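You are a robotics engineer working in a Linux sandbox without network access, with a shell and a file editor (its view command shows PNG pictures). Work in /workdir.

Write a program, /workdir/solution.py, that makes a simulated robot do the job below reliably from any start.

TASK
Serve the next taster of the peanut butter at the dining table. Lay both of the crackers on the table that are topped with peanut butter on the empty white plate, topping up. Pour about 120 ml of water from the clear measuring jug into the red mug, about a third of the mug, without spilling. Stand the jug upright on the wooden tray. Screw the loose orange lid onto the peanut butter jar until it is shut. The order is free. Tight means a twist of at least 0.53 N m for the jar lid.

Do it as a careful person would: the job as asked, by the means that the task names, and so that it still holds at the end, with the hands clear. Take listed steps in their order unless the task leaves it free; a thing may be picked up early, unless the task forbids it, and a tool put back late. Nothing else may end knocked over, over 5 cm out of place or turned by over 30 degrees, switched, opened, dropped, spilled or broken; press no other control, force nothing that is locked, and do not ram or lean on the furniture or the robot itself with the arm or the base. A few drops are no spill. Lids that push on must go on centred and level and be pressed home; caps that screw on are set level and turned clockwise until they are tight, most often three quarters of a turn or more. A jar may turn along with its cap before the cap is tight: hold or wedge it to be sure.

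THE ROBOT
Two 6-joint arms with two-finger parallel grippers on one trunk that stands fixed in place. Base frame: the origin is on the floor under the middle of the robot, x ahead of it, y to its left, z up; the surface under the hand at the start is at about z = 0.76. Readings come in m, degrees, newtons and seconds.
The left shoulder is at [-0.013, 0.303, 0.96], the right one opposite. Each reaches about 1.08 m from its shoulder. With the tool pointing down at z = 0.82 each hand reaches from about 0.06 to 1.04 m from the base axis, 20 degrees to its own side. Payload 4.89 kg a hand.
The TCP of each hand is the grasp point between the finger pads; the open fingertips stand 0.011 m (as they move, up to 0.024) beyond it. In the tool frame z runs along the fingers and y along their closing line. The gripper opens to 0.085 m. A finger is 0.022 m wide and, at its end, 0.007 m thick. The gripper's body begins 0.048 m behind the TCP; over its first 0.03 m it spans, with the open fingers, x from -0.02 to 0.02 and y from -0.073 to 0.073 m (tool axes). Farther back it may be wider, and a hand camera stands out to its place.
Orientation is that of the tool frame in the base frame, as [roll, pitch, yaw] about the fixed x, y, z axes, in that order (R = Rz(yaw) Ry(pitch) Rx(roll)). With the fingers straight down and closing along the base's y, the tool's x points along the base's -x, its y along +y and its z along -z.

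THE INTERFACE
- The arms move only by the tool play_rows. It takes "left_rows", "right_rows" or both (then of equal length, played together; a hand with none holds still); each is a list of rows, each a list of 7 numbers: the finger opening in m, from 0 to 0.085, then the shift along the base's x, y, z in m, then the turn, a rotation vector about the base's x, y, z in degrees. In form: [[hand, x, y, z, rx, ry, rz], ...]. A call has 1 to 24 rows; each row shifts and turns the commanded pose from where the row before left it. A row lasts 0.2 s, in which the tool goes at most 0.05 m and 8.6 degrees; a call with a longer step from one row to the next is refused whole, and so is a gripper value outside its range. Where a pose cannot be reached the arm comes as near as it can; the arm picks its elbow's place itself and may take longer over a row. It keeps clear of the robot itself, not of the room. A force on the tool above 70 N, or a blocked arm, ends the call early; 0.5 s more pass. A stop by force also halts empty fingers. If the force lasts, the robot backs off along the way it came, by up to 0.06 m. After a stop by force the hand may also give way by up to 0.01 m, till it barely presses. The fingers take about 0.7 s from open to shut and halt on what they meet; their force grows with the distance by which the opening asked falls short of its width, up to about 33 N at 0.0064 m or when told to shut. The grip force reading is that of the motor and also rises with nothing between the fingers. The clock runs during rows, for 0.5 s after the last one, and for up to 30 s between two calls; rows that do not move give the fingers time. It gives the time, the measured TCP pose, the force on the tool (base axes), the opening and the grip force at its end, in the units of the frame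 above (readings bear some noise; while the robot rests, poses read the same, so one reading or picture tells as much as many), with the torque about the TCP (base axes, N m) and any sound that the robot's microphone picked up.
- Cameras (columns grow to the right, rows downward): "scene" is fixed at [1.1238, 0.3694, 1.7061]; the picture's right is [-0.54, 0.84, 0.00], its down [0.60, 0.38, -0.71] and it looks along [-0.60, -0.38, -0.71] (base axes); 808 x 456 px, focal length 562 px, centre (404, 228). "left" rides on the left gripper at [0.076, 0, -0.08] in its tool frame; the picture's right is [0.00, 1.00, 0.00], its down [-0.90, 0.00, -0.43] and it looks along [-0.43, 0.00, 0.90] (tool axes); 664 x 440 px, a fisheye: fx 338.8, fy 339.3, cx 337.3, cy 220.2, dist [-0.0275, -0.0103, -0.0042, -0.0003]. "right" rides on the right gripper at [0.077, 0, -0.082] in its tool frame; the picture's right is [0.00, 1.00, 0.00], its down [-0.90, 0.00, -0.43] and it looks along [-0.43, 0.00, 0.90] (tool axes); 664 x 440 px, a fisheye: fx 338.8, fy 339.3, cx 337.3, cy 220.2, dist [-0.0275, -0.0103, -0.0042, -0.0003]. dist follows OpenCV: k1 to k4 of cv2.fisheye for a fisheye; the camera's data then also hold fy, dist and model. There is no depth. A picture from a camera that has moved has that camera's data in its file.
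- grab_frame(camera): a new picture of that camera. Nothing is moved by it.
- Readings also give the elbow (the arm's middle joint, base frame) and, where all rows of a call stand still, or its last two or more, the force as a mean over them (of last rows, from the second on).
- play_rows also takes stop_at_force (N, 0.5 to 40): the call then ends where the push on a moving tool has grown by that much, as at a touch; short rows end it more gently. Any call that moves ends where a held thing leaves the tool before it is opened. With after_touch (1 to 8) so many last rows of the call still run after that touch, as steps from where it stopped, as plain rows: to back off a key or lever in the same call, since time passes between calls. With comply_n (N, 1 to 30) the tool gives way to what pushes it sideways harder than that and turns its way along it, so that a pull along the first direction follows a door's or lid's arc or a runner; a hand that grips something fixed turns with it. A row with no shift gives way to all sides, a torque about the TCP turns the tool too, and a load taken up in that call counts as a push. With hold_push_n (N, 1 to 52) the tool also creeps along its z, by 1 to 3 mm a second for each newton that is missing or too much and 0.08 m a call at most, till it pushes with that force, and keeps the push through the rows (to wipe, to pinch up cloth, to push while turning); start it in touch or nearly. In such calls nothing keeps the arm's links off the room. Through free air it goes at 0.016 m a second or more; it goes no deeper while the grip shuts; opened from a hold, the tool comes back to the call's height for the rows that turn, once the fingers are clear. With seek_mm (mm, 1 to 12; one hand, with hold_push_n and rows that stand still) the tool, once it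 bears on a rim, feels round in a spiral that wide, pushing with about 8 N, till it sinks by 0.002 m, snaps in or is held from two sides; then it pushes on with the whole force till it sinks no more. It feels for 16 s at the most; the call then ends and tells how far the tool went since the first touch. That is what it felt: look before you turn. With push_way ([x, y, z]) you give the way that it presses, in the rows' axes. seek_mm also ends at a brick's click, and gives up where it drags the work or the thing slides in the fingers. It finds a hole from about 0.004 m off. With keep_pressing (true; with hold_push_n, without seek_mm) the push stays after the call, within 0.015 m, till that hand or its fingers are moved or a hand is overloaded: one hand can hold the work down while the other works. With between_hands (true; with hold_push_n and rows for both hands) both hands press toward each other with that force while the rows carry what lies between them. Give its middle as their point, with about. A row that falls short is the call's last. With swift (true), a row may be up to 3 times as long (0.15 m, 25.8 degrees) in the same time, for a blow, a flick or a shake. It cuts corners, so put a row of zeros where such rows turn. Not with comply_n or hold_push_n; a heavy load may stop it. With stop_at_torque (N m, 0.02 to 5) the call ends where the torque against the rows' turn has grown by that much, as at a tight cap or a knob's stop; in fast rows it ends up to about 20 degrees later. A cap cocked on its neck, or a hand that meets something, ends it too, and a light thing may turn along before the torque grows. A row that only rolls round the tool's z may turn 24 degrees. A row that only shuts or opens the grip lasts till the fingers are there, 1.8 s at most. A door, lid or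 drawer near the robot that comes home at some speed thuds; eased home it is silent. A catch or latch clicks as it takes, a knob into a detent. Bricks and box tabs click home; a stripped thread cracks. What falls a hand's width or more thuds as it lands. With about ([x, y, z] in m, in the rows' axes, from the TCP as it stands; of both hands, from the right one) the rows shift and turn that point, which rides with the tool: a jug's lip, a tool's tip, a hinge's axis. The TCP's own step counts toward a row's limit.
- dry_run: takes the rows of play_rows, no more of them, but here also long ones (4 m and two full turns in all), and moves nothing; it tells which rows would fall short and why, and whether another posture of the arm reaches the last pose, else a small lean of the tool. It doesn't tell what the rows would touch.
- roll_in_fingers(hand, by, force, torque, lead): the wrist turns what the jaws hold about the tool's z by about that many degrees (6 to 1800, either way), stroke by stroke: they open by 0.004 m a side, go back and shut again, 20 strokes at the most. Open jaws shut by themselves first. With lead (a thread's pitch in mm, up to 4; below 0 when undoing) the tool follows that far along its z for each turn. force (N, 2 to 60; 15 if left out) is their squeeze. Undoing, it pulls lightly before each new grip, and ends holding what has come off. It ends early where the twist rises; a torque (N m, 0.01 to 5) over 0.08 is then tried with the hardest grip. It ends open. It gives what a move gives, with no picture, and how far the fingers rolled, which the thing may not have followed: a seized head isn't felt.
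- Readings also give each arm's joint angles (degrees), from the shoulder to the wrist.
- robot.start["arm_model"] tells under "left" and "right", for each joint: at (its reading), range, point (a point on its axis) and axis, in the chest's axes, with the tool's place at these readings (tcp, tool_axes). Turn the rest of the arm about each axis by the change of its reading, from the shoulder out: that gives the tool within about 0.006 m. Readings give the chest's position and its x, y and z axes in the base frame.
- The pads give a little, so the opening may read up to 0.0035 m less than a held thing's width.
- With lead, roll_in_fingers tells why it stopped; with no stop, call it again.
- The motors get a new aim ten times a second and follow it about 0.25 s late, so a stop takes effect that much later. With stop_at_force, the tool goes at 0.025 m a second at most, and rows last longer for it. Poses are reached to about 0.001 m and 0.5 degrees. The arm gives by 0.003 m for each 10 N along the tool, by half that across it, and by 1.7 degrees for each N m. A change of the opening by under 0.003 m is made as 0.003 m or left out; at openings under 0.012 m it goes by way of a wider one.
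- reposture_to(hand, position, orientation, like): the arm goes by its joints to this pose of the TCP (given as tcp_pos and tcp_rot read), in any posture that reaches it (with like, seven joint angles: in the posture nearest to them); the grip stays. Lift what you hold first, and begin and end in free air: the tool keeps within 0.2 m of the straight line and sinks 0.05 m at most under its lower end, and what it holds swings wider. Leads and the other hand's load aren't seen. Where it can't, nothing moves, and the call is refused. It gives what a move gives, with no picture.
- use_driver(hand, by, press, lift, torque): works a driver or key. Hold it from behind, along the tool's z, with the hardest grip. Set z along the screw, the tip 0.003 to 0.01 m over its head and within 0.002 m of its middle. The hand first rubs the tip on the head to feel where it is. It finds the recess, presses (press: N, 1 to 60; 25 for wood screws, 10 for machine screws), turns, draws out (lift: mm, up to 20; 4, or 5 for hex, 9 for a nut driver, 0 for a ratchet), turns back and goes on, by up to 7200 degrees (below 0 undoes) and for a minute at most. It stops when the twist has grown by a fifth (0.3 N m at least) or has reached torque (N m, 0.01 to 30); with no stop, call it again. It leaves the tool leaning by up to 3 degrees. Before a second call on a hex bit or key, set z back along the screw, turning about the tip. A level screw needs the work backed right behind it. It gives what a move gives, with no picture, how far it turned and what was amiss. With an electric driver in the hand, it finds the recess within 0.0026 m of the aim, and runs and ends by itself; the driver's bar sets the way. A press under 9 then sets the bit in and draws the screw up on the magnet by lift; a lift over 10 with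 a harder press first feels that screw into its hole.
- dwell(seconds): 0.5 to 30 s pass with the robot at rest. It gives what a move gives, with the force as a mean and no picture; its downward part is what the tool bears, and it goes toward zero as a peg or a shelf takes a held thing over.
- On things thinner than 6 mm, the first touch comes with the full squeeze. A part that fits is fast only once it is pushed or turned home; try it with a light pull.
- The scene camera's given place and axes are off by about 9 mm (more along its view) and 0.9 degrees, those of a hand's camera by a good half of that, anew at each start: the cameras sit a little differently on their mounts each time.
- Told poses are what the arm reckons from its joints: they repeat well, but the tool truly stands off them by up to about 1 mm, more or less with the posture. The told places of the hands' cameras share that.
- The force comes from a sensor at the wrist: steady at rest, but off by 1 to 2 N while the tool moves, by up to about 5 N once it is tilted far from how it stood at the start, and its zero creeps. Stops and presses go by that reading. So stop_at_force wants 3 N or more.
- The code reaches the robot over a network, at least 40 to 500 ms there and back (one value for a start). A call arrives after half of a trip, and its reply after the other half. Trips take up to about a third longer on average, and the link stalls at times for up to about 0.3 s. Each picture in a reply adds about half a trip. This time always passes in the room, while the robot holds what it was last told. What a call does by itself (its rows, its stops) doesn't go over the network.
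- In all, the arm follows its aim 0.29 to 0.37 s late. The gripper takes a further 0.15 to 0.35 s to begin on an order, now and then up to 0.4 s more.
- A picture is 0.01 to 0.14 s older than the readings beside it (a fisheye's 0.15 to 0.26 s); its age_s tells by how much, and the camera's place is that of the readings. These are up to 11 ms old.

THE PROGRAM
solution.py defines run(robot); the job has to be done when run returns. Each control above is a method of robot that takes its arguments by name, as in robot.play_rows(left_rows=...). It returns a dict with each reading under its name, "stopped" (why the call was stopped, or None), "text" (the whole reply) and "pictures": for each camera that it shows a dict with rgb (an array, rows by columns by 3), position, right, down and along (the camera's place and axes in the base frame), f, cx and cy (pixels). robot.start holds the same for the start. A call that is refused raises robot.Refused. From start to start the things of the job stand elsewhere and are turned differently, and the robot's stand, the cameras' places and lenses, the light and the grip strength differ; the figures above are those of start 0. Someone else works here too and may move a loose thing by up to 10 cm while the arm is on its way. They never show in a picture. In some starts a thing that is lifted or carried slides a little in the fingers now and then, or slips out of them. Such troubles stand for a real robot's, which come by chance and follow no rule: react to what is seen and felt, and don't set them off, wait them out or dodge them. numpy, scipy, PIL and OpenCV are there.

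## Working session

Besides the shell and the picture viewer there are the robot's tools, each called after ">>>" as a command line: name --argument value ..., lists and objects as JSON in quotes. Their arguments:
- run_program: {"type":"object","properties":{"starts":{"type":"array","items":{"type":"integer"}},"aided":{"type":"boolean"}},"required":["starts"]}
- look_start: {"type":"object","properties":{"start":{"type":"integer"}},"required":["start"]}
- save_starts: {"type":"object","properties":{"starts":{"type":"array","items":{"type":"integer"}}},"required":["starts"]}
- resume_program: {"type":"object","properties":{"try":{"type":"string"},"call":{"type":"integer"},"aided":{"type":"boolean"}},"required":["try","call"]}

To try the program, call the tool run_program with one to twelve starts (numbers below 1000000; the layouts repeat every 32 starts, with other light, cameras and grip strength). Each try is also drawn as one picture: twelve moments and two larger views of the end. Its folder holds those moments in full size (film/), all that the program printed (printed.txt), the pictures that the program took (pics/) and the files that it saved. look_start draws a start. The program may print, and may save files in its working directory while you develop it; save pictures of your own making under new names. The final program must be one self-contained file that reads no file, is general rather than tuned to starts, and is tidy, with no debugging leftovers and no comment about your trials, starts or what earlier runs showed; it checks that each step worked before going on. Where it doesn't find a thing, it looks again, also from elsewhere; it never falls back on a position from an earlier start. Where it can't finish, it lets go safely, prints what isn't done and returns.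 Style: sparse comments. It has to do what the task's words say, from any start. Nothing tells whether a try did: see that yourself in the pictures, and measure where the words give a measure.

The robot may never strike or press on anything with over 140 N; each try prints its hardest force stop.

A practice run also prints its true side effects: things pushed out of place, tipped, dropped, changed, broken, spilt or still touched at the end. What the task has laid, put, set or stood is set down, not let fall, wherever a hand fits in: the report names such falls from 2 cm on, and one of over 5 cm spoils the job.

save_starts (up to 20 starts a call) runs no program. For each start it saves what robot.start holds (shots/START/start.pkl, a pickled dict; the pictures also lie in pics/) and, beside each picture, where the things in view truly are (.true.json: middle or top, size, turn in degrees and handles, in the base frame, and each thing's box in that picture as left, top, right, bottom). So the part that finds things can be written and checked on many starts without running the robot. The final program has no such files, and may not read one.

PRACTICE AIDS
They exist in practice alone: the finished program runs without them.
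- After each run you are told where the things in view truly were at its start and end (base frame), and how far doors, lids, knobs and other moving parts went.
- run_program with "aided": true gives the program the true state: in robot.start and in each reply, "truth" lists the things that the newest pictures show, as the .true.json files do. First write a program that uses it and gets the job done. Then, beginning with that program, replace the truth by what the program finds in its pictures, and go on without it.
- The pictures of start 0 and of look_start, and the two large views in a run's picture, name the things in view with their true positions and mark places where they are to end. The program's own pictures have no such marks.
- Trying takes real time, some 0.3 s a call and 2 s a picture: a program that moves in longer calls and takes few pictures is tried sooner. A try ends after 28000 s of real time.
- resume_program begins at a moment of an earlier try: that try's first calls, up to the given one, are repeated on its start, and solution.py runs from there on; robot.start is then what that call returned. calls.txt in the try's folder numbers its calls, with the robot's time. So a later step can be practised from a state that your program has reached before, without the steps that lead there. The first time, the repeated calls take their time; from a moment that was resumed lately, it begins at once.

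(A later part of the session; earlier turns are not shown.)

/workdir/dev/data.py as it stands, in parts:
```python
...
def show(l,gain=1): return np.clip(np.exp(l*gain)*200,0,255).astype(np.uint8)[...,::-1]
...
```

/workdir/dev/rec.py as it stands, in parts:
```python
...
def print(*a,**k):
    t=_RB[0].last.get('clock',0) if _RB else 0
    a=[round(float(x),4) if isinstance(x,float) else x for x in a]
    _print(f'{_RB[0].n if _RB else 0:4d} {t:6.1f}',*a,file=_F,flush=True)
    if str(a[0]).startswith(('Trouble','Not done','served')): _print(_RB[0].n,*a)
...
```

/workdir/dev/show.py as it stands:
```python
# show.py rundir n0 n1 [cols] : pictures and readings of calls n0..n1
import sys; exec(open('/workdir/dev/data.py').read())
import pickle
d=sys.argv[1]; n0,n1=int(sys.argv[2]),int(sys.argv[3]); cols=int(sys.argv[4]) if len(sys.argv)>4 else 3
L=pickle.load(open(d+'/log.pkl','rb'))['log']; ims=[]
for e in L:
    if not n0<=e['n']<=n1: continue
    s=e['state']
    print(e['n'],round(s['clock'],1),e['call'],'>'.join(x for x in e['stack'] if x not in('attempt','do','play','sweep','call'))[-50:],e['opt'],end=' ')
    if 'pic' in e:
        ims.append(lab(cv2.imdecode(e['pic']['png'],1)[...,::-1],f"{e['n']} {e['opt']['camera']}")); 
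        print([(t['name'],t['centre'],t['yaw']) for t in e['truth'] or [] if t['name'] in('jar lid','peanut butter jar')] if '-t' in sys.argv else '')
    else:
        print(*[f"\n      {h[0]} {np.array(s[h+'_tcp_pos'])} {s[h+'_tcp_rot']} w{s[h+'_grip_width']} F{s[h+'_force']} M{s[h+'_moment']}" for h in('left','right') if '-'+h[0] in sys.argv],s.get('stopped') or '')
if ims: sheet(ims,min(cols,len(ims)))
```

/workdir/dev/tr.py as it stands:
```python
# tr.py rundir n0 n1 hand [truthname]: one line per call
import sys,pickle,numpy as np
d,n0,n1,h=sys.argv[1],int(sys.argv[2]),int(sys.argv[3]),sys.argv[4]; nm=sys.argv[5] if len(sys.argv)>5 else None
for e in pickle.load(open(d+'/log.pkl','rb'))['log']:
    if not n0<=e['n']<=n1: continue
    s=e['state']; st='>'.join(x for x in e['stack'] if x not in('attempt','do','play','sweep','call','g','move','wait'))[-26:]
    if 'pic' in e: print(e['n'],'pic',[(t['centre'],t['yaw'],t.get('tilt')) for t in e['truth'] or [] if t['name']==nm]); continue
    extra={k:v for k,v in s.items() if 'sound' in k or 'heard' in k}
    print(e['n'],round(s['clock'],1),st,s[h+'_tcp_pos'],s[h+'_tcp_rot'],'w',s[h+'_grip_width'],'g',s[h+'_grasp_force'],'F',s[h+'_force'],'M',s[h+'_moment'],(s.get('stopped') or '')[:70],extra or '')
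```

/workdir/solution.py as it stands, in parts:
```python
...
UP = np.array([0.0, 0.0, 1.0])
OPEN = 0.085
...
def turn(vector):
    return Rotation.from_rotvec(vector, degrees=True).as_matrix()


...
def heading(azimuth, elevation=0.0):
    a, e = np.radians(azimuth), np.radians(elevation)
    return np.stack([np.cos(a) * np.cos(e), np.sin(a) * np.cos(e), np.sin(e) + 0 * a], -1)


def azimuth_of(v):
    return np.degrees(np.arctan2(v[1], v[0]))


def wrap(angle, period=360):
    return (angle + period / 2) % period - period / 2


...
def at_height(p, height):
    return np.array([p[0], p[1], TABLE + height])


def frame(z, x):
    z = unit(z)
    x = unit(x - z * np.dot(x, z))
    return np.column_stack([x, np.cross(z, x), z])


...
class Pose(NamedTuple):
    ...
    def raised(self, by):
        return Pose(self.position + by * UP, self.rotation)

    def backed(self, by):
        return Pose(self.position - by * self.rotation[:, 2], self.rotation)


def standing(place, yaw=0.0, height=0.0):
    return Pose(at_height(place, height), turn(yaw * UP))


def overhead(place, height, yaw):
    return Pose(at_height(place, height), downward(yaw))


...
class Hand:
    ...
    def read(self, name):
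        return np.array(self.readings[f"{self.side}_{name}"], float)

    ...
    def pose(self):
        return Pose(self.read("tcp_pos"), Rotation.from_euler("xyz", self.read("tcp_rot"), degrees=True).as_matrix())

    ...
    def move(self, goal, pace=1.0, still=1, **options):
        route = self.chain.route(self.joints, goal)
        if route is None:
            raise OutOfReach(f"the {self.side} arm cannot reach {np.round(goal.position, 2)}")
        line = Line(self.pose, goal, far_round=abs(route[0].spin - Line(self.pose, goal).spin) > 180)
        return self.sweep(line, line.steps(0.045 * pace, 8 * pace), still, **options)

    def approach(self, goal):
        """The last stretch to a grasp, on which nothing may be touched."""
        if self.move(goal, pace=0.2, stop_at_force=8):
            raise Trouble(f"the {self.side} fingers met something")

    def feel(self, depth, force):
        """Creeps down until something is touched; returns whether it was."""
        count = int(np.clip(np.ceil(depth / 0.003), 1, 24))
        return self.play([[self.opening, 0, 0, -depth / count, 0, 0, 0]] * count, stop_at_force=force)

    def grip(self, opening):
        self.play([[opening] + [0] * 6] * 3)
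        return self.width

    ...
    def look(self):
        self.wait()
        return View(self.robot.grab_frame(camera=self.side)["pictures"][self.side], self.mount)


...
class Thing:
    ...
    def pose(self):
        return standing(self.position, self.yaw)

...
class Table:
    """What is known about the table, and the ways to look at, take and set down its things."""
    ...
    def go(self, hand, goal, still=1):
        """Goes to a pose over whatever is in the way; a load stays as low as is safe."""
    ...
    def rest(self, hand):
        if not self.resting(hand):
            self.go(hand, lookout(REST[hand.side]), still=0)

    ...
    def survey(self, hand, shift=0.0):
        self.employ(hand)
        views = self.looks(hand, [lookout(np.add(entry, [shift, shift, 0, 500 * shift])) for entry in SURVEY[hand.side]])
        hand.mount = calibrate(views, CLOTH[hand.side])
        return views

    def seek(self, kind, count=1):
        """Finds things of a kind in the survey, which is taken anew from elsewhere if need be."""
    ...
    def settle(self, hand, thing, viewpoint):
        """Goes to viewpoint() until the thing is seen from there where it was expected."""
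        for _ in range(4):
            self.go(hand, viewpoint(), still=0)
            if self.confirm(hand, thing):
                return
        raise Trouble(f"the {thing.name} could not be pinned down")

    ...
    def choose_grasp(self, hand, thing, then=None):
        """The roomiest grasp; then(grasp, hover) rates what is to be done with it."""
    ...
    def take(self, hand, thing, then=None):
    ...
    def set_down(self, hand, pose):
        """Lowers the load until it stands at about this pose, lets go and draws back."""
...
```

```bash
cd /workdir
cat dev/fake3.py; cat dev/tab.py | head -30
```

```text
# kinematic stand-in with truth-based finders: fake3.py N... [-v] [-m]
import sys,os,pickle,glob,time,traceback; os.chdir('/workdir'); sys.path.insert(0,'dev')
from tab import truth
for f in sorted(glob.glob('src/*.py')): exec(compile(open(f).read(),f,'exec'))
np.set_printoptions(precision=3,suppress=True,linewidth=170)
class Obj:
    def __init__(s,kind,c,yaw): s.kind=kind; s.pose=standing(c,yaw); s.by=None
class Fake:
    class Refused(Exception): pass
    def __init__(s,n):
        s.start=pickle.load(open(f'shots/{n}/start.pkl','rb')); s.st=dict(s.start); s.t=0; s.calls=0; s.pics=0
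        s.arm={h:Chain(s.start['arm_model'][h],np.array([0,0,.96])) for h in('left','right')}; s.q={h:s.arm[h].rest.copy() for h in s.arm}
        s.w={h:OPEN for h in s.arm}; s.O=[]; s.screwed=0; s.mug=0; s.hold={}; s.low=(9,)
        T=truth(n); rng=s.rng=np.random.default_rng(n+int(os.environ.get('SEED',0)))
        g=lambda nm:[t for t in T if t['name']==nm and not(nm=='mug' and t['centre'][0]>.6)]
        for K,nm in((Cracker,'topped cracker'),(Jar,'peanut butter jar'),(Plate,'snack plate'),(Mug,'mug'),(Jug,'measuring jug'),(Tray,'wooden tray')):
            for t in g(nm): s.O.append(Obj(K,np.array(t['centre'])-{Mug:.019,Jug:.015}.get(K,0)*heading(t['yaw']),t['yaw']+180*(K is Jug)))
        s.O.append(Obj(Lid,np.array(g('snack plate')[0]['centre'])+[-.021,-.176,0],0)); s.O[-1].pose=s.O[-1].pose
        s.O.append(Obj(Cruet,np.array(g('mini pumpkin')[0]['centre'])+[.239,.019,0],0)); s.up=False
        if '-m' in sys.argv:
            for _ in range(200):
                o=s.O[rng.integers(len(s.O)-1)]; p=o.pose.position+rng.uniform(.05,.1)*heading(rng.uniform(0,360)); rad=lambda k:{Tray:.15,Mug:.05}.get(k,k.radius)
                if p[0]>.2+rad(o.kind) and p[1]>s.O[-1].pose.position[1]+.13 and all(apart(p,a.pose.position)>rad(a.kind)+rad(o.kind)+.01 for a in s.O if a is not o): o.pose=Pose(p,o.pose.rotation); print('moved',o.kind.name,p); break
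        s.jar0=[o for o in s.O if o.kind is Jar][0].pose
    def floor(s,o):
        for a in s.O:
            if a.kind in(Plate,Tray) and apart(a.pose.position,o.pose.position)<.08: return a.kind.floor
            if o.kind is Lid and a.kind is Jar and apart(a.pose.position,o.pose.position)<.01: return .084
        return 0
    def play_rows(s,**k):
        s.calls+=1; why=None
        for h in s.arm:
            if h+'_rows' not in k: continue
            p,R=s.arm[h].forward(s.q[h])[:2]; assert 1<=len(k[h+'_rows'])<=24
            for r in k[h+'_rows']:
                assert np.linalg.norm(r[1:4])<=.05 and np.linalg.norm(r[4:])<=8.6 and 0<=r[0]<=.085,r
                p=p+r[1:4]; R=turn(r[4:])@R; q=s.arm[h].inverse((p,R),s.q[h]); s.t+=max(.2,np.linalg.norm(r[1:4])/.025 if 'stop_at_force' in k else 0)
                assert q is not None and s.arm[h].margin(q)>0,(h,p,q,s.q[h]); s.q[h]=q; tool=Pose(p,R)
                near=[o for o in s.O if hasattr(o.kind,'span') and np.linalg.norm((o.pose@Pose(np.array({Jug:[-.079,0,.12],Jar:[0,0,.06]}.get(o.kind,[0,0,.01])),np.eye(3))).position-p)<(.045 if o.kind is Jar else .025)]
                near.sort(key=lambda o:o.kind is not Lid)
                if s.screwed>250 and h=='right': near=[o for o in near if o.kind is Jar]
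                if s.w[h] in(.072,.053,.048,.0705) and s.hold.get(h): near=[s.hold[h]]
                if near and r[0]<near[0].kind.span:
                    o=near[0]
                    if s.hold.get(h) is not o:
                        if o.kind is Lid and o.by: o.pose=o.pose@Pose(.018*UP,turn([180,0,0])); s.up=True
                        o.by=h; o.g=tool.inverse@o.pose; s.hold[h]=o
                    s.w[h]=o.kind.span
                else:
                    s.w[h]=r[0]; s.hold[h]=None
                    for o in s.O:
                        if o.by==h: o.by=None
                held=[o for o in s.O if o.by==h]
                for o in held:
                    o.pose=tool@o.g
                    if o.kind is Lid and s.floor(o)>.05 and h=='left' and o.pose.height<.09:
                        s.screwed-=r[6]
                        if 'stop_at_torque' in k and s.screwed>260: why='torque grew by the amount asked'
                    if 'stop_at_force' in k and o.pose.height<=s.floor(o) and r[3]<0: why='force changed by as much as was asked'
                if not held and 'stop_at_force' in k and tool.height<.0155 and r[3]<0: why='force changed by as much as was asked'
                posts=[P for o in s.O if not o.by and (apart(o.pose.position,p)>.1 or o.kind is Cruet) and o.kind not in(Tray,) for P in o.kind(o.pose.position).posts]
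                gap=clearance(s.arm[h].balls(q,s.w[h]),posts)
                if gap<s.low[0]: s.low=(float(round(gap,3)),h,p.round(2),[f.name for f in traceback.extract_stack()[4:-2]][-4:])
                if why: break
            s.st[h+'_tcp_pos']=list(p.round(4)); s.st[h+'_tcp_rot']=list(Rotation.from_matrix(R).as_euler('xyz',degrees=True)); s.st[h+'_joint angles']=list(np.insert(q,2,0)); s.t+=.9
            s.st[h+'_grip_width']=s.w[h]; s.st[h+'_moment']=[0,0,max(0,s.screwed-259)*.2*(s.w['left']<.08)]
            if '-v' in sys.argv: print(h,p.round(3),q.round(0),[f.name for f in traceback.extract_stack()[4:-2]][-4:])
        return dict(s.st,stopped=why)
    def dwell(s,seconds): s.t+=seconds; s.calls+=1; return {**s.st,'left_mean force':[0,0,0],'right_mean force':[0,0,0]}
def _find(cls,views,box,count=1,away_from=()):
    out=[]
    for o in F.O:
        p=o.pose.position
        if issubclass(cls,o.kind) and box[0]<=p[0]<=box[1] and box[2]<=p[1]<=box[3] and all(apart(p,a)>.03 for a in away_from):
            t=cls(at_height(p,0),.6); t.yaw=azimuth_of(o.pose.rotation[:,0])%cls.period if cls.period else 0
            if cls is Lid: t.top_up=F.up
            out.append(t)
    return out[:count]
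def _look(h): F.pics+=1; h.wait(); return None
Thing.find=classmethod(_find); Thing.fit=lambda s,v:s; Hand.look=_look; calibrate=lambda v,b:np.zeros(6); Table.check_hold=lambda s,h:None
Outline.match=lambda *a:.6
def _water(s,v):
    s.level=s.step=0
    if isinstance(s,Jug): return 410
    F.mug+=1; return 95 if F.mug==1 and '-t' in sys.argv else 120
Vessel.water=_water
_p=print
def print(*a,**k):
    if '-v' in sys.argv or str(a[0]).startswith(('Trouble','Not','moved','>')): _p(*a,**k)
for n in [int(a) for a in sys.argv[1:] if a[0]!='-']:
    F=Fake(n); t0=time.time()
    try: run(F)
    except Exception: traceback.print_exc()
    jar=[o for o in F.O if o.kind is Jar][0].pose
    print('>',n,'time',round(F.t),'calls',F.calls,'pics',F.pics,'cpu',round(time.time()-t0),'jar',round(apart(jar[0],F.jar0[0]),3),round(np.linalg.norm(turn_vector(jar[1]@F.jar0[1].T))),'gap',F.low)
import json, pickle, numpy as np
from collections import defaultdict
def truth(s):
    out=[]
    for c in ['scene','left','right']:
        for t in json.load(open(f'/workdir/shots/{s}/pics/000_{c}.true.json'))['things']:
            if not any(o['name']==t['name'] and o['centre']==t['centre'] for o in out): out.append(t)
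    return out
if __name__=='__main__':
    by=defaultdict(list)
    for s in range(32):
        for t in truth(s): by[t['name']].append((s,t))
    print({k:len(v) for k,v in by.items()})
    for n in ['measuring jug','mug','peanut butter jar','snack plate','wooden tray','topped cracker']:
        print(n)
        for s,t in by[n]: print(' ',s,*t['centre'],'|',*t['size'],'|',t['yaw'],t['foot_top_z'][0],t.get('handles','') if n!='wooden tray' else '')
```

```bash
cd /workdir; cat > dev/e10.py <<'E'

def tru(name): return [t for t in TRUTH if t['name']==name]
def rel(h,tag):
    h.look(); t=tru('measuring jug')[0]; loc=(np.array(t['centre'])-h.pose.position)@h.pose.rotation
    print(tag,'loc',(loc*1e3).round(0),'yaw',round(wrap(t['yaw']-azimuth_of(h.pose.rotation[:,2]))),'tilt',t['tilt'],'w',h.width,'g',float(h.read('grasp_force')),'F',h.read('force'),'M',h.read('moment'))
def run(robot):
    table=Table(robot); R=table.right
    table.views=table.survey(R)
    (jug,)=table.seek(Jug); table.seek(Cruet); table.seek(Jar); cr=table.seek(Cracker,2)
    table.take(R,jug)
    place=standing((0.38,-0.17),170)
    table.set_down(R,place); table.settle(R,jug,lambda:overhead(jug.position,.225,120))
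    def grasp(down): return Pose(np.array([-.094,0,.108]),frame(heading(-90,-down),UP))
    tool=jug.pose@grasp(10)
    R.move(tool.backed(.12).raised(.12)); R.move(tool.backed(.12)); R.look()
    R.grip(.04)
    R.move(tool.backed(.05),pace=.5); R.look()
    R.approach(tool.backed(-.003)); rel(R,'at')
    R.grip(0); rel(R,'gripped')
    R.move(R.pose.raised(.02),pace=.2); rel(R,'lifted')
    base=R.pose; P=base@grasp(10).inverse
    for i in range(14):
        R.move(Pose(base.position+[0.05,0.1,0.02],base.rotation),pace=.35); R.move(base,pace=.35); rel(R,f'carry{i}')
        if i%4==1:
            R.move((P.raised(.04)@Pose(np.zeros(3),turn([0,35,0])))@grasp(10),pace=.4); rel(R,'tipped'); R.move(base,pace=.4)
    R.feel(.05,5); rel(R,'down'); R.grip(.04); R.move(R.pose.backed(.07),pace=.4); R.move(R.pose.raised(.15)); table.rest(R)
    # crackers
    for c,asks in zip(cr,([.0515,.051,.0505,.05,.0495,.049,.048,.047,.046,.045,.044,.042],[.051]*3+[.05]*3+[.049]*3)):
        R.grip(.072)
        table.settle(R,c,lambda:(c.pose@table.choose_grasp(R,c)).backed(.1)); tool=c.pose@table.choose_grasp(R,c)
        table.go(R,tool.backed(.1)); R.approach(tool.raised(.008)); R.feel(.02,3); R.move(Pose(at_height(tool.position,R.pose.height+.0053),tool.rotation))
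        for a in asks:
            if c is cr[0]: R.grip(.0585); w0=R.width; R.grip(a+.0035)
            else: R.grip(.072)
            w1=R.width
            try: R.grip(a)
            except Trouble as t: print('broke at',a,t); break
            print('ask',a,w1,R.width,float(R.read('grasp_force')),R.read('force'))
        R.grip(.064); R.move(R.pose.raised(.1))
E
cat src/[1234]*.py dev/e10.py dev/rec.py > solution.py; python3 -m py_compile solution.py
```

```text
(no output)
```

>>> run_program --starts '[3,6]' --aided true

```text
start 3: the program ran to its end; ended at 393 s after 195 calls; force stops 0; side effects: dollop on the floor; spread cracker broken; picture: runs/017_start3/film.png
truly, at the start (base frame, m): topped cracker middle [0.499, -0.4, 0.762], turned 133.0 degrees; snack plate middle [0.62, -0.08, 0.77], turned 180.0 degrees; topped cracker middle [0.523, -0.484, 0.762], turned -170.0 degrees; measuring jug middle [0.372, -0.156, 0.832], turned -98.0 degrees; mug middle [0.323, 0.181, 0.807], turned 131.0 degrees; wooden tray middle [0.349, 0.417, 0.791], turned -177.0 degrees; peanut butter jar middle [0.639, -0.548, 0.808], turned -63.0 degrees; mini pumpkin middle [0.39, -0.728, 0.957], turned -160.0 degrees; frozen button middle [0.443, -0.674, 0.837], slid to -0.0 (shut 0.0, open 0.002); peanut butter dollop middle [0.524, -0.484, 0.768]; pine cone middle [0.629, -0.709, 0.943], turned -160.0 degrees; peanut butter dollop middle [0.498, -0.399, 0.769]; pepper shaker cap middle [0.603, -0.682, 0.864], turned 180.0 degrees; reheat button middle [0.443, -0.674, 0.813], slid to -0.0 (shut 0.0, open 0.002); browning dial middle [0.371, -0.656, 0.809], turned to 100.0 degrees (shut 0.0, open 250.0); cancel button middle [0.443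, -0.674, 0.789], slid to -0.0 (shut 0.0, open 0.002)
truly, at the end (base frame, m): topped cracker middle [0.498, -0.4, 0.762], turned 133.0 degrees; snack plate middle [0.62, -0.08, 0.77], turned 180.0 degrees; topped cracker middle [-4.35, -6.55, -59.998], turned -170.0 degrees; measuring jug middle [0.397, -0.163, 0.832], turned -21.0 degrees; mug middle [0.323, 0.181, 0.807], turned 131.0 degrees; wooden tray middle [0.349, 0.417, 0.791], turned -177.0 degrees; peanut butter jar middle [0.639, -0.548, 0.808], turned -63.0 degrees; peanut butter dollop middle [0.497, -0.4, 0.769]; jar lid middle [0.599, -0.256, 0.77], turned -180.0 degrees; tasting card middle [0.67, -0.318, 0.76], its own corners [[0.766, -0.271, 0.76], [0.597, -0.24, 0.76], [0.574, -0.364, 0.76], [0.743, -0.395, 0.76]], 100% lying open; frozen button middle [0.443, -0.674, 0.837], slid to -0.0 (shut 0.0, open 0.002); reheat button middle [0.443, -0.674, 0.813], slid to -0.0 (shut 0.0, open 0.002); cancel button middle [0.443, -0.674, 0.789], slid to -0.0 (shut 0.0, open 0.002); browning dial middle [0.371, -0.656, 0.809], turned to 100.0 degrees (shut 0.0, open 250.0); pepper shaker cap middle [0.603, -0.682, 0.864], turned 180.0 degrees; pepper shaker middle [0.603, -0.682, 0.826], turned 180.0 degrees
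truly, parts that move: frozen button slides from 0 (shut) to 2 (open) mm: -0 at the start, -0 to -0 on the way, -0 at the end; reheat button slides from 0 (shut) to 2 (open) mm: -0 at the start, -0 to -0 on the way, -0 at the end; browning dial turns from 0 (shut) to 250 (open) degrees: 100 at the start, 100 to 100 on the way, 100 at the end; cancel button slides from 0 (shut) to 2 (open) mm: -0 at the start, -0 to -0 on the way, -0 at the end; brew button slides from 0 (shut) to 2 (open) mm: -0 at the start, -0 to -0 on the way, -0 at the end; coffee maker lid turns from 0 (shut) to 100 (open) degrees: -0 at the start, -0 to -0 on the way, -0 at the end

start 6: the program ran to its end; ended at 359 s after 196 calls; force stops 0; side effects: dollop on the floor; spread cracker broken; picture: runs/017_start6/film.png
truly, at the start (base frame, m): topped cracker middle [0.604, -0.506, 0.762], turned 45.0 degrees; snack plate middle [0.67, -0.08, 0.77], turned 180.0 degrees; topped cracker middle [0.539, -0.233, 0.762], turned -78.0 degrees; measuring jug middle [0.324, -0.214, 0.832], turned 117.0 degrees; mug middle [0.31, -0.004, 0.807], turned -131.0 degrees; wooden tray middle [0.434, 0.419, 0.791], turned -43.0 degrees; peanut butter jar middle [0.692, -0.386, 0.808], turned 9.0 degrees; mini pumpkin middle [0.44, -0.728, 0.957], turned -160.0 degrees; pine cone middle [0.679, -0.709, 0.943], turned -160.0 degrees; pepper shaker cap middle [0.653, -0.682, 0.864], turned 180.0 degrees; silk flower bunch middle [0.424, -0.855, 1.049], turned 180.0 degrees; painted pumpkin middle [0.642, -0.818, 0.983], turned 180.0 degrees; frozen button middle [0.493, -0.674, 0.837], slid to -0.0 (shut 0.0, open 0.002); brew button middle [0.87, -0.662, 1.02], slid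 to -0.0 (shut 0.0, open 0.002); salt shaker cap middle [0.713, -0.682, 0.864], turned 180.0 degrees; vinegar cruet cap middle [0.654, -0.742, 0.864], turned 180.0 degrees
truly, at the end (base frame, m): topped cracker middle [0.604, -0.507, 0.762], turned 45.0 degrees; snack plate middle [0.67, -0.08, 0.77], turned 180.0 degrees; topped cracker middle [-4.303, -6.548, -59.998], turned -78.0 degrees; measuring jug middle [0.393, -0.161, 0.832], turned -8.0 degrees; mug middle [0.31, -0.004, 0.807], turned -131.0 degrees; wooden tray middle [0.434, 0.419, 0.791], turned -43.0 degrees; peanut butter jar middle [0.692, -0.386, 0.808], turned 9.0 degrees; peanut butter dollop middle [0.605, -0.506, 0.769]; pepper shaker cap middle [0.653, -0.682, 0.864], turned 180.0 degrees; pepper shaker middle [0.653, -0.682, 0.826], turned 180.0 degrees; frozen button middle [0.493, -0.674, 0.837], slid to -0.0 (shut 0.0, open 0.002); salt shaker cap middle [0.713, -0.682, 0.864], turned 180.0 degrees; reheat button middle [0.493, -0.674, 0.813], slid to -0.0 (shut 0.0, open 0.002); salt shaker middle [0.713, -0.682, 0.826], turned 180.0 degrees; cancel button middle [0.493, -0.674, 0.789], slid to -0.0 (shut 0.0, open 0.002); pine cone middle [0.679, -0.709, 0.943], turned -160.0 degrees
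truly, parts that move: frozen button slides from 0 (shut) to 2 (open) mm: -0 at the start, -0 to -0 on the way, -0 at the end; brew button slides from 0 (shut) to 2 (open) mm: -0 at the start, -0 to -0 on the way, -0 at the end; reheat button slides from 0 (shut) to 2 (open) mm: -0 at the start, -0 to -0 on the way, -0 at the end; browning dial turns from 0 (shut) to 250 (open) degrees: 100 at the start, 100 to 100 on the way, 100 at the end; cancel button slides from 0 (shut) to 2 (open) mm: -0 at the start, -0 to -0 on the way, -0 at the end
```

```bash
cd /workdir; for s in 3 6; do grep -v "seek\|mount" runs/017_start$s/log.txt | cut -c1-170; done; python3 dev/show.py runs/017_start6 36 54 3 >/dev/null
```

```text
  23   44.2 update jug [ 0.3713 -0.1425] off 0.0033 rating 0.49 err [-2.8 -1.4] 3.1
  27   55.8 took jug right yaw 175 lean 4 w 0.0487 h 0.1492
  31   68.6 feel jug True h 0.1263 foot 0.0069
  36   79.2 update jug [ 0.3811 -0.1738] off 0.0028 rating 0.56 err [-0.4 -1.5] -0.2
  47   98.7 at loc [-34. -84.  16.] yaw -85 tilt 0 w 0.0395 g 0.3 F [ 1.3 -1.4 -0.1] M [ 0.12 -0.03  0.21]
  50  102.4 gripped loc [-34. -81.  16.] yaw -85 tilt 0 w 0.0104 g 29.6 F [ 0.1 -0.6  1.7] M [0.35 0.45 0.2 ]
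  53  106.2 lifted loc [-36. -79.  18.] yaw -86 tilt 4 w 0.0101 g 30.3 F [ 0.5 -0.6 -6. ] M [-0.02 -0.53  0.19]
  57  114.1 carry0 loc [-36. -80.  17.] yaw -85 tilt 4 w 0.0101 g 30.1 F [ 0.4  0.3 -5.2] M [-0.15 -0.49  0.15]
  61  121.9 carry1 loc [-36. -79.  17.] yaw -85 tilt 4 w 0.0104 g 30.1 F [ 0.7 -0.1 -5.6] M [-0.08 -0.5   0.2 ]
  64  127.9 tipped loc [-36. -80.  17.] yaw -78 tilt 38 w 0.0101 g 30.2 F [ 0.3 -0.5 -5.7] M [ 0.   -0.26  0.16]
  69  139.5 carry2 loc [-36. -79.  16.] yaw -85 tilt 4 w 0.0101 g 29.9 F [ 0.7  0.  -6. ] M [-0.02 -0.51  0.2 ]
  73  147.2 carry3 loc [-36. -79.  16.] yaw -85 tilt 4 w 0.0104 g 29.7 F [ 0.9 -0.2 -5.9] M [-0.04 -0.5   0.23]
  77  155.1 carry4 loc [-36. -80.  17.] yaw -85 tilt 4 w 0.0104 g 29.8 F [ 0.6  0.2 -5.8] M [-0.07 -0.5   0.18]
  81  163.0 carry5 loc [-37. -79.  16.] yaw -85 tilt 4 w 0.0104 g 29.6 F [ 1.  -0.1 -5.3] M [-0.12 -0.47  0.24]
  84  168.6 tipped loc [-36. -79.  17.] yaw -78 tilt 38 w 0.0101 g 29.4 F [ 0.7 -0.5 -6.1] M [ 0.06 -0.27  0.2 ]
  89  180.3 carry6 loc [-36. -79.  16.] yaw -85 tilt 5 w 0.0101 g 29.9 F [ 0.9  0.1 -5.8] M [-0.05 -0.51  0.22]
  93  188.2 carry7 loc [-36. -79.  16.] yaw -85 tilt 5 w 0.0101 g 30.0 F [ 0.4  0.  -5.6] M [-0.07 -0.5   0.16]
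  97  196.0 carry8 loc [-36. -79.  15.] yaw -85 tilt 5 w 0.0101 g 29.5 F [ 0.7  0.4 -5.8] M [-0.06 -0.51  0.19]
 101  203.8 carry9 loc [-36. -79.  16.] yaw -85 tilt 5 w 0.0101 g 29.6 F [ 0.8  0.3 -5.5] M [-0.1  -0.5   0.21]
 104  209.3 tipped loc [-36. -79.  15.] yaw -77 tilt 37 w 0.0101 g 30.3 F [ 0.5  0.1 -6. ] M [ 0.03 -0.26  0.17]
 109  221.2 carry10 loc [-37. -79.  16.] yaw -85 tilt 5 w 0.0101 g 29.6 F [ 0.6 -0.3 -5.8] M [-0.05 -0.52  0.2 ]
 113  229.0 carry11 loc [-37. -79.  16.] yaw -85 tilt 5 w 0.0104 g 30.2 F [ 0.8  0.1 -5.7] M [-0.07 -0.52  0.2 ]
 117  236.8 carry12 loc [-36. -79.  16.] yaw -85 tilt 5 w 0.0104 g 30.0 F [ 1.   0.  -5.7] M [-0.07 -0.51  0.23]
 121  244.6 carry13 loc [-37. -79.  15.] yaw -85 tilt 5 w 0.0104 g 30.0 F [ 0.6  0.2 -4.8] M [-0.19 -0.49  0.17]
 124  250.1 tipped loc [-35. -79.  16.] yaw -79 tilt 38 w 0.0101 g 30.0 F [ 1.1  0.4 -5.8] M [ 0.01 -0.25  0.2 ]
 126  256.6 feel None True h 0.1172 foot None
 128  257.9 down loc [-35. -79.  12.] yaw -85 tilt 9 w 0.0101 g 30.0 F [ 0.4  0.2 -5.2] M [-0.1  -0.48  0.17]
 137  279.3 update cracker [ 0.5227 -0.4848] off 0.0007 rating 0.48 err [-0.3 -0.8] -0.5
 140  288.7 feel None True h 0.0163 foot None
 144  295.4 ask 0.0515 0.0557 0.0529 3.7 [ 0.3 -0.1  1.1]
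 147  300.2 ask 0.051 0.0549 0.0529 5.9 [0.  0.  0.6]
 150  305.5 ask 0.0505 0.0535 0.0529 8.5 [ 0.2 -0.1  0.5]
 153  310.8 ask 0.05 0.0535 0.0529 8.2 [0.4 0.  0.1]
 156  316.0 ask 0.0495 0.0535 0.0529 11.5 [ 0.4 -0.2  0.8]
 159  321.4 ask 0.049 0.0529 0.0529 13.6 [0.3 0.1 1.1]
 162  326.9 ask 0.048 0.0529 0.0529 16.3 [0.4 0.2 1.1]
 165  331.8 broke at 0.047 stopped in row 3 (right hand): the held thing left the tool; the commanded pose is now the measured one
 171  341.1 update cracker [ 0.4987 -0.4006] off 0.0019 rating 0.51 err [-0.3 -0.6] -0.4
 174  350.5 feel None True h 0.0159 foot None
 177  355.7 ask 0.051 0.0725 0.0532 7.9 [-0.1  0.2  0.4]
 179  359.6 ask 0.051 0.0725 0.0529 8.7 [0.4 0.  0.3]
 181  363.6 ask 0.051 0.0725 0.0529 8.7 [0.3 0.  0.4]
 183  367.8 ask 0.05 0.0725 0.0529 8.4 [0.3 0.1 0.3]
 185  371.8 ask 0.05 0.0725 0.0529 8.7 [-0.1  0.4  0.5]
 187  375.8 ask 0.05 0.0725 0.0529 8.9 [-0.4  0.3  2.8]
 189  379.9 ask 0.049 0.0725 0.0529 13.8 [1.1 0.3 0.8]
 191  384.5 ask 0.049 0.0725 0.0529 14.1 [0.3 0.  0.4]
 193  388.9 ask 0.049 0.0725 0.0529 14.6 [0.4 0.4 0.6]
 195  392.9 end
  23   40.1 update jug [ 0.3291 -0.2271] off 0.0033 rating 0.4 err [-1.7  0.3] -0.8
  27   49.9 took jug right yaw -154 lean 3 w 0.0488 h 0.1508
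  32   66.5 feel jug True h 0.1214 foot 0.0014
  37   73.6 update jug [ 0.3815 -0.1721] off 0.0016 rating 0.5 err [ 0.3 -2.7] 0.9
  48   90.7 at loc [-34. -84.  16.] yaw -86 tilt 0 w 0.0399 g 0.1 F [-0.2 -0.2  1.6] M [-0.23  0.   -0.17]
  51   93.7 gripped loc [-34. -80.  16.] yaw -86 tilt 0 w 0.01 g 42.8 F [-3.   1.1  3.7] M [-0.21  0.53 -0.3 ]
  54   96.7 lifted loc [-35. -80.  16.] yaw -86 tilt 2 w 0.01 g 42.9 F [-2.5  0.7 -4.4] M [-0.39 -0.54 -0.32]
  58  103.7 carry0 loc [-36. -80.  16.] yaw -86 tilt 2 w 0.01 g 42.4 F [-2.5  1.4 -4.5] M [-0.39 -0.56 -0.32]
  62  110.6 carry1 loc [-36. -80.  17.] yaw -86 tilt 2 w 0.01 g 42.7 F [-2.   1.4 -3.9] M [-0.49 -0.52 -0.25]
  65  115.8 tipped loc [-35. -79.  17.] yaw -79 tilt 37 w 0.01 g 43.2 F [-1.6  0.9 -4.6] M [-0.33 -0.26 -0.19]
  70  126.4 carry2 loc [-35. -79.  16.] yaw -86 tilt 2 w 0.01 g 42.9 F [-2.   1.3 -3.8] M [-0.49 -0.54 -0.22]
  74  133.4 carry3 loc [-36. -79.  16.] yaw -86 tilt 2 w 0.01 g 42.8 F [-2.5  1.1 -3.9] M [-0.47 -0.54 -0.33]
  78  140.4 carry4 loc [-36. -79.  17.] yaw -86 tilt 2 w 0.01 g 42.7 F [-2.1  0.8 -3.6] M [-0.52 -0.53 -0.23]
  82  147.4 carry5 loc [-36. -79.  17.] yaw -86 tilt 2 w 0.01 g 42.6 F [-2.6  1.2 -4. ] M [-0.47 -0.55 -0.31]
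  85  152.2 tipped loc [-36. -80.  16.] yaw -79 tilt 37 w 0.01 g 42.9 F [-2.4  0.9 -4.2] M [-0.36 -0.27 -0.29]
  90  162.9 carry6 loc [-36. -80.  17.] yaw -86 tilt 2 w 0.01 g 42.7 F [-2.6  0.9 -3.5] M [-0.54 -0.54 -0.32]
  94  169.9 carry7 loc [-37. -80.  16.] yaw -86 tilt 2 w 0.01 g 43.2 F [-2.6  1.2 -3.9] M [-0.49 -0.55 -0.32]
  98  176.9 carry8 loc [-36. -79.  16.] yaw -86 tilt 2 w 0.0104 g 42.9 F [-2.5  1.3 -4.1] M [-0.45 -0.54 -0.31]
 102  183.8 carry9 loc [-36. -80.  17.] yaw -86 tilt 2 w 0.0104 g 43.0 F [-2.6  1.4 -4. ] M [-0.46 -0.56 -0.33]
 105  189.4 tipped loc [-36. -80.  16.] yaw -78 tilt 37 w 0.0104 g 42.7 F [-2.6  1.4 -4.3] M [-0.38 -0.26 -0.34]
 110  200.0 carry10 loc [-36. -79.  16.] yaw -86 tilt 2 w 0.0104 g 42.7 F [-2.5  1.5 -4. ] M [-0.47 -0.55 -0.3 ]
 114  207.0 carry11 loc [-37. -80.  17.] yaw -85 tilt 2 w 0.0104 g 43.2 F [-2.4  1.5 -4. ] M [-0.48 -0.54 -0.31]
 118  213.9 carry12 loc [-37. -80.  17.] yaw -86 tilt 2 w 0.0104 g 42.4 F [-2.2  1.7 -4.1] M [-0.46 -0.54 -0.27]
 122  220.9 carry13 loc [-36. -79.  17.] yaw -86 tilt 2 w 0.0104 g 42.6 F [-2.   1.6 -4.6] M [-0.41 -0.53 -0.23]
 125  225.8 tipped loc [-37. -80.  16.] yaw -79 tilt 37 w 0.0104 g 42.8 F [-2.4  1.4 -4.7] M [-0.33 -0.26 -0.29]
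 127  231.8 feel None True h 0.1128 foot None
 129  232.8 down loc [-37. -80.  16.] yaw -86 tilt 2 w 0.0104 g 42.9 F [-2.4  0.8 -4.1] M [-0.43 -0.52 -0.25]
 138  252.8 update cracker [ 0.5389 -0.2354] off 0.001 rating 0.57 err [-0.1 -2.4] 0.1
 141  261.5 feel None True h 0.0153 foot None
 145  267.4 ask 0.0515 0.0556 0.0532 4.5 [-0.4  0.   0.2]
 148  272.1 ask 0.051 0.0547 0.0529 7.6 [0.1 0.  0. ]
 151  276.6 ask 0.0505 0.0544 0.0529 8.2 [-0.2  0.2 -0.2]
 154  281.3 ask 0.05 0.0536 0.0529 8.2 [ 0.1  0.  -0.2]
 157  285.8 ask 0.0495 0.0536 0.0529 12.2 [-0.1  0.  -0.3]
 160  290.5 ask 0.049 0.0529 0.0529 14.9 [-0.1 -0.2 -0.3]
 163  295.6 ask 0.048 0.0529 0.0529 19.6 [ 0.2 -0.2 -0.7]
 166  300.1 broke at 0.047 stopped in row 2 (right hand): the held thing left the tool; the commanded pose is now the measured one
 172  309.5 update cracker [ 0.6024 -0.5082] off 0.0009 rating 0.51 err [-1.6 -2.2] 0.3
 175  318.1 feel None True h 0.0153 foot None
 178  323.7 ask 0.051 0.0728 0.0532 9.0 [-0.2 -0.2 -0.6]
 180  327.7 ask 0.051 0.0724 0.0529 4.8 [ 0.  -0.1 -0.6]
 182  331.3 ask 0.051 0.0728 0.0529 7.8 [ 0.  -0.1 -0.2]
 184  334.7 ask 0.05 0.0724 0.0529 8.8 [ 0.1  0.1 -0.6]
 186  338.5 ask 0.05 0.0724 0.0529 8.4 [ 0.1  0.3 -0.4]
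 188  342.1 ask 0.05 0.0724 0.0529 8.2 [ 0.1  0.2 -0.5]
 190  346.4 ask 0.049 0.0724 0.0529 16.4 [-0.2  0.2  0. ]
 192  350.6 ask 0.049 0.0724 0.0529 16.7 [0.3 0.5 2.2]
 194  355.1 ask 0.049 0.0724 0.0529 15.8 [-0.3  0.6  2.4]
 196  358.7 end
```

View /workdir/out/a.png

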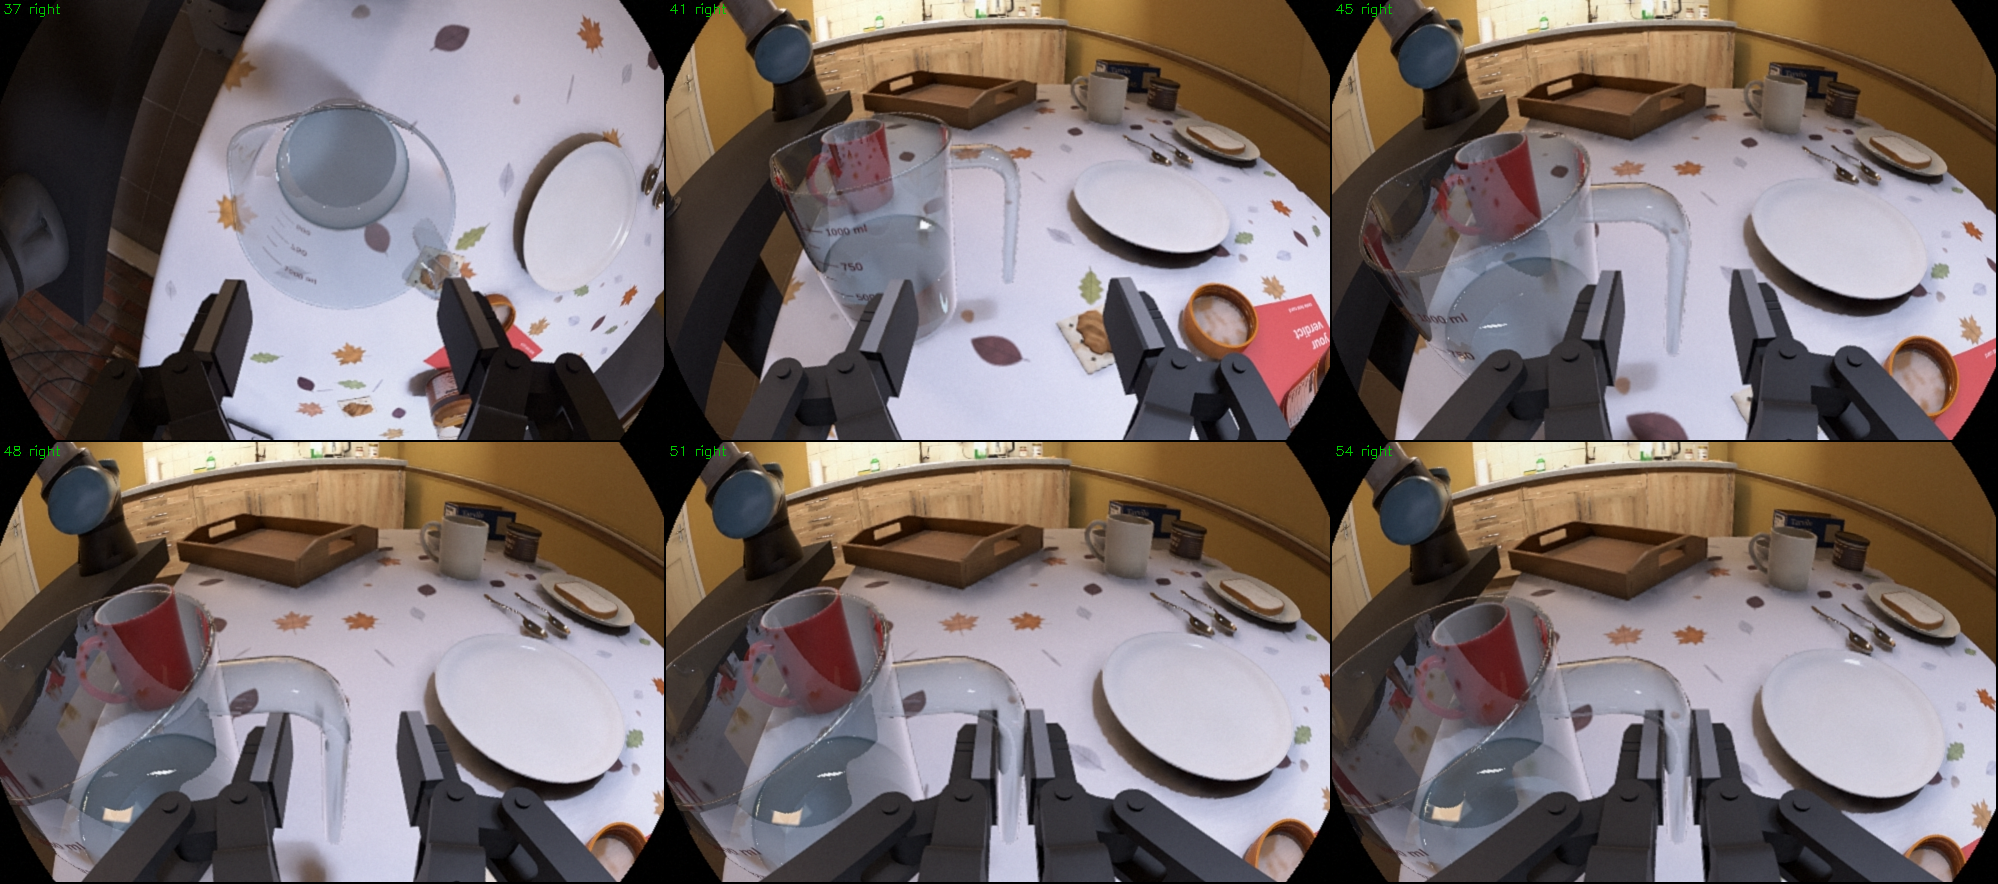

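```bash
cd /workdir
cat > dev/e11.py <<'E'

def tru(name): return [t for t in TRUTH if t['name']==name]
def rel(h,tag,name='measuring jug'):
    h.look(); t=tru(name)[0]; loc=(np.array(t['centre'])-h.pose.position)@h.pose.rotation
    print(tag,(loc*1e3).round(0),round(wrap(t['yaw']-h.yaw)),'tilt',t['tilt'],'w',h.width,'g',float(h.read('grasp_force')),'Fz',h.read('force')[2])
    return t
def run(robot):
    table=Table(robot); R=table.right
    table.views=table.survey(R)
    (jug,)=table.seek(Jug); table.seek(Cruet); (jar,)=table.seek(Jar)
    table.take(R,jug)
    place=standing((0.38,-0.17),170)
    table.set_down(R,place); table.settle(R,jug,lambda:overhead(jug.position,.225,120))
    g=Pose(np.array([-.0975,0,.106]),frame(heading(-90,-20),UP)).backed(-.004)
    tool=jug.pose@g
    R.move(tool.backed(.08).raised(.12)); R.grip(.034)
    for i in range(8):
        R.move(tool.backed(.05),pace=.5); R.approach(tool); R.grip(0); rel(R,f'gripped{i}')
        R.move(R.pose.raised(.02),pace=.2); rel(R,' lifted')
        base=R.pose
        R.move(Pose(base.position+[0.05,0.05,0.1],base.rotation),pace=.2); rel(R,' out'); R.move(base,pace=.2); rel(R,' back')
        R.feel(.05,5); rel(R,' down'); R.grip(.034); R.move(R.pose.backed(.05),pace=.4); t=rel(R,' free')
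        jug.position=at_height(np.array(t['centre'])-.015*heading(t['yaw']),0); jug.yaw=t['yaw']+180; tool=jug.pose@g
    R.move(R.pose.raised(.15)); table.rest(R); R.grip(OPEN)
    table.settle(R,jar,lambda:(jar.pose@table.choose_grasp(R,jar)).backed(.1)); g=table.choose_grasp(R,jar); N='peanut butter jar'
    for i in range(10):
        tool=jar.pose@g
        R.move(tool.backed(.04),pace=.5); R.approach(tool); R.grip(0); rel(R,f'jar gripped{i}',N)
        R.move(R.pose.raised(.02),pace=.2); rel(R,' lifted',N)
        base=R.pose
        R.move(Pose(base.position+[0.0,0.0,0.02],base.rotation),pace=.04); rel(R,' out',N); R.move(base,pace=.04); rel(R,' back',N)
        R.feel(.03,3); R.grip(OPEN); t=rel(R,' free',N); R.move(R.pose.backed(.04),pace=.4)
        jar.position=at_height(t['centre'],0)
E
cat src/[1234]*.py dev/e11.py dev/rec.py > solution.py; python3 -m py_compile solution.py
```

```text
(no output)
```

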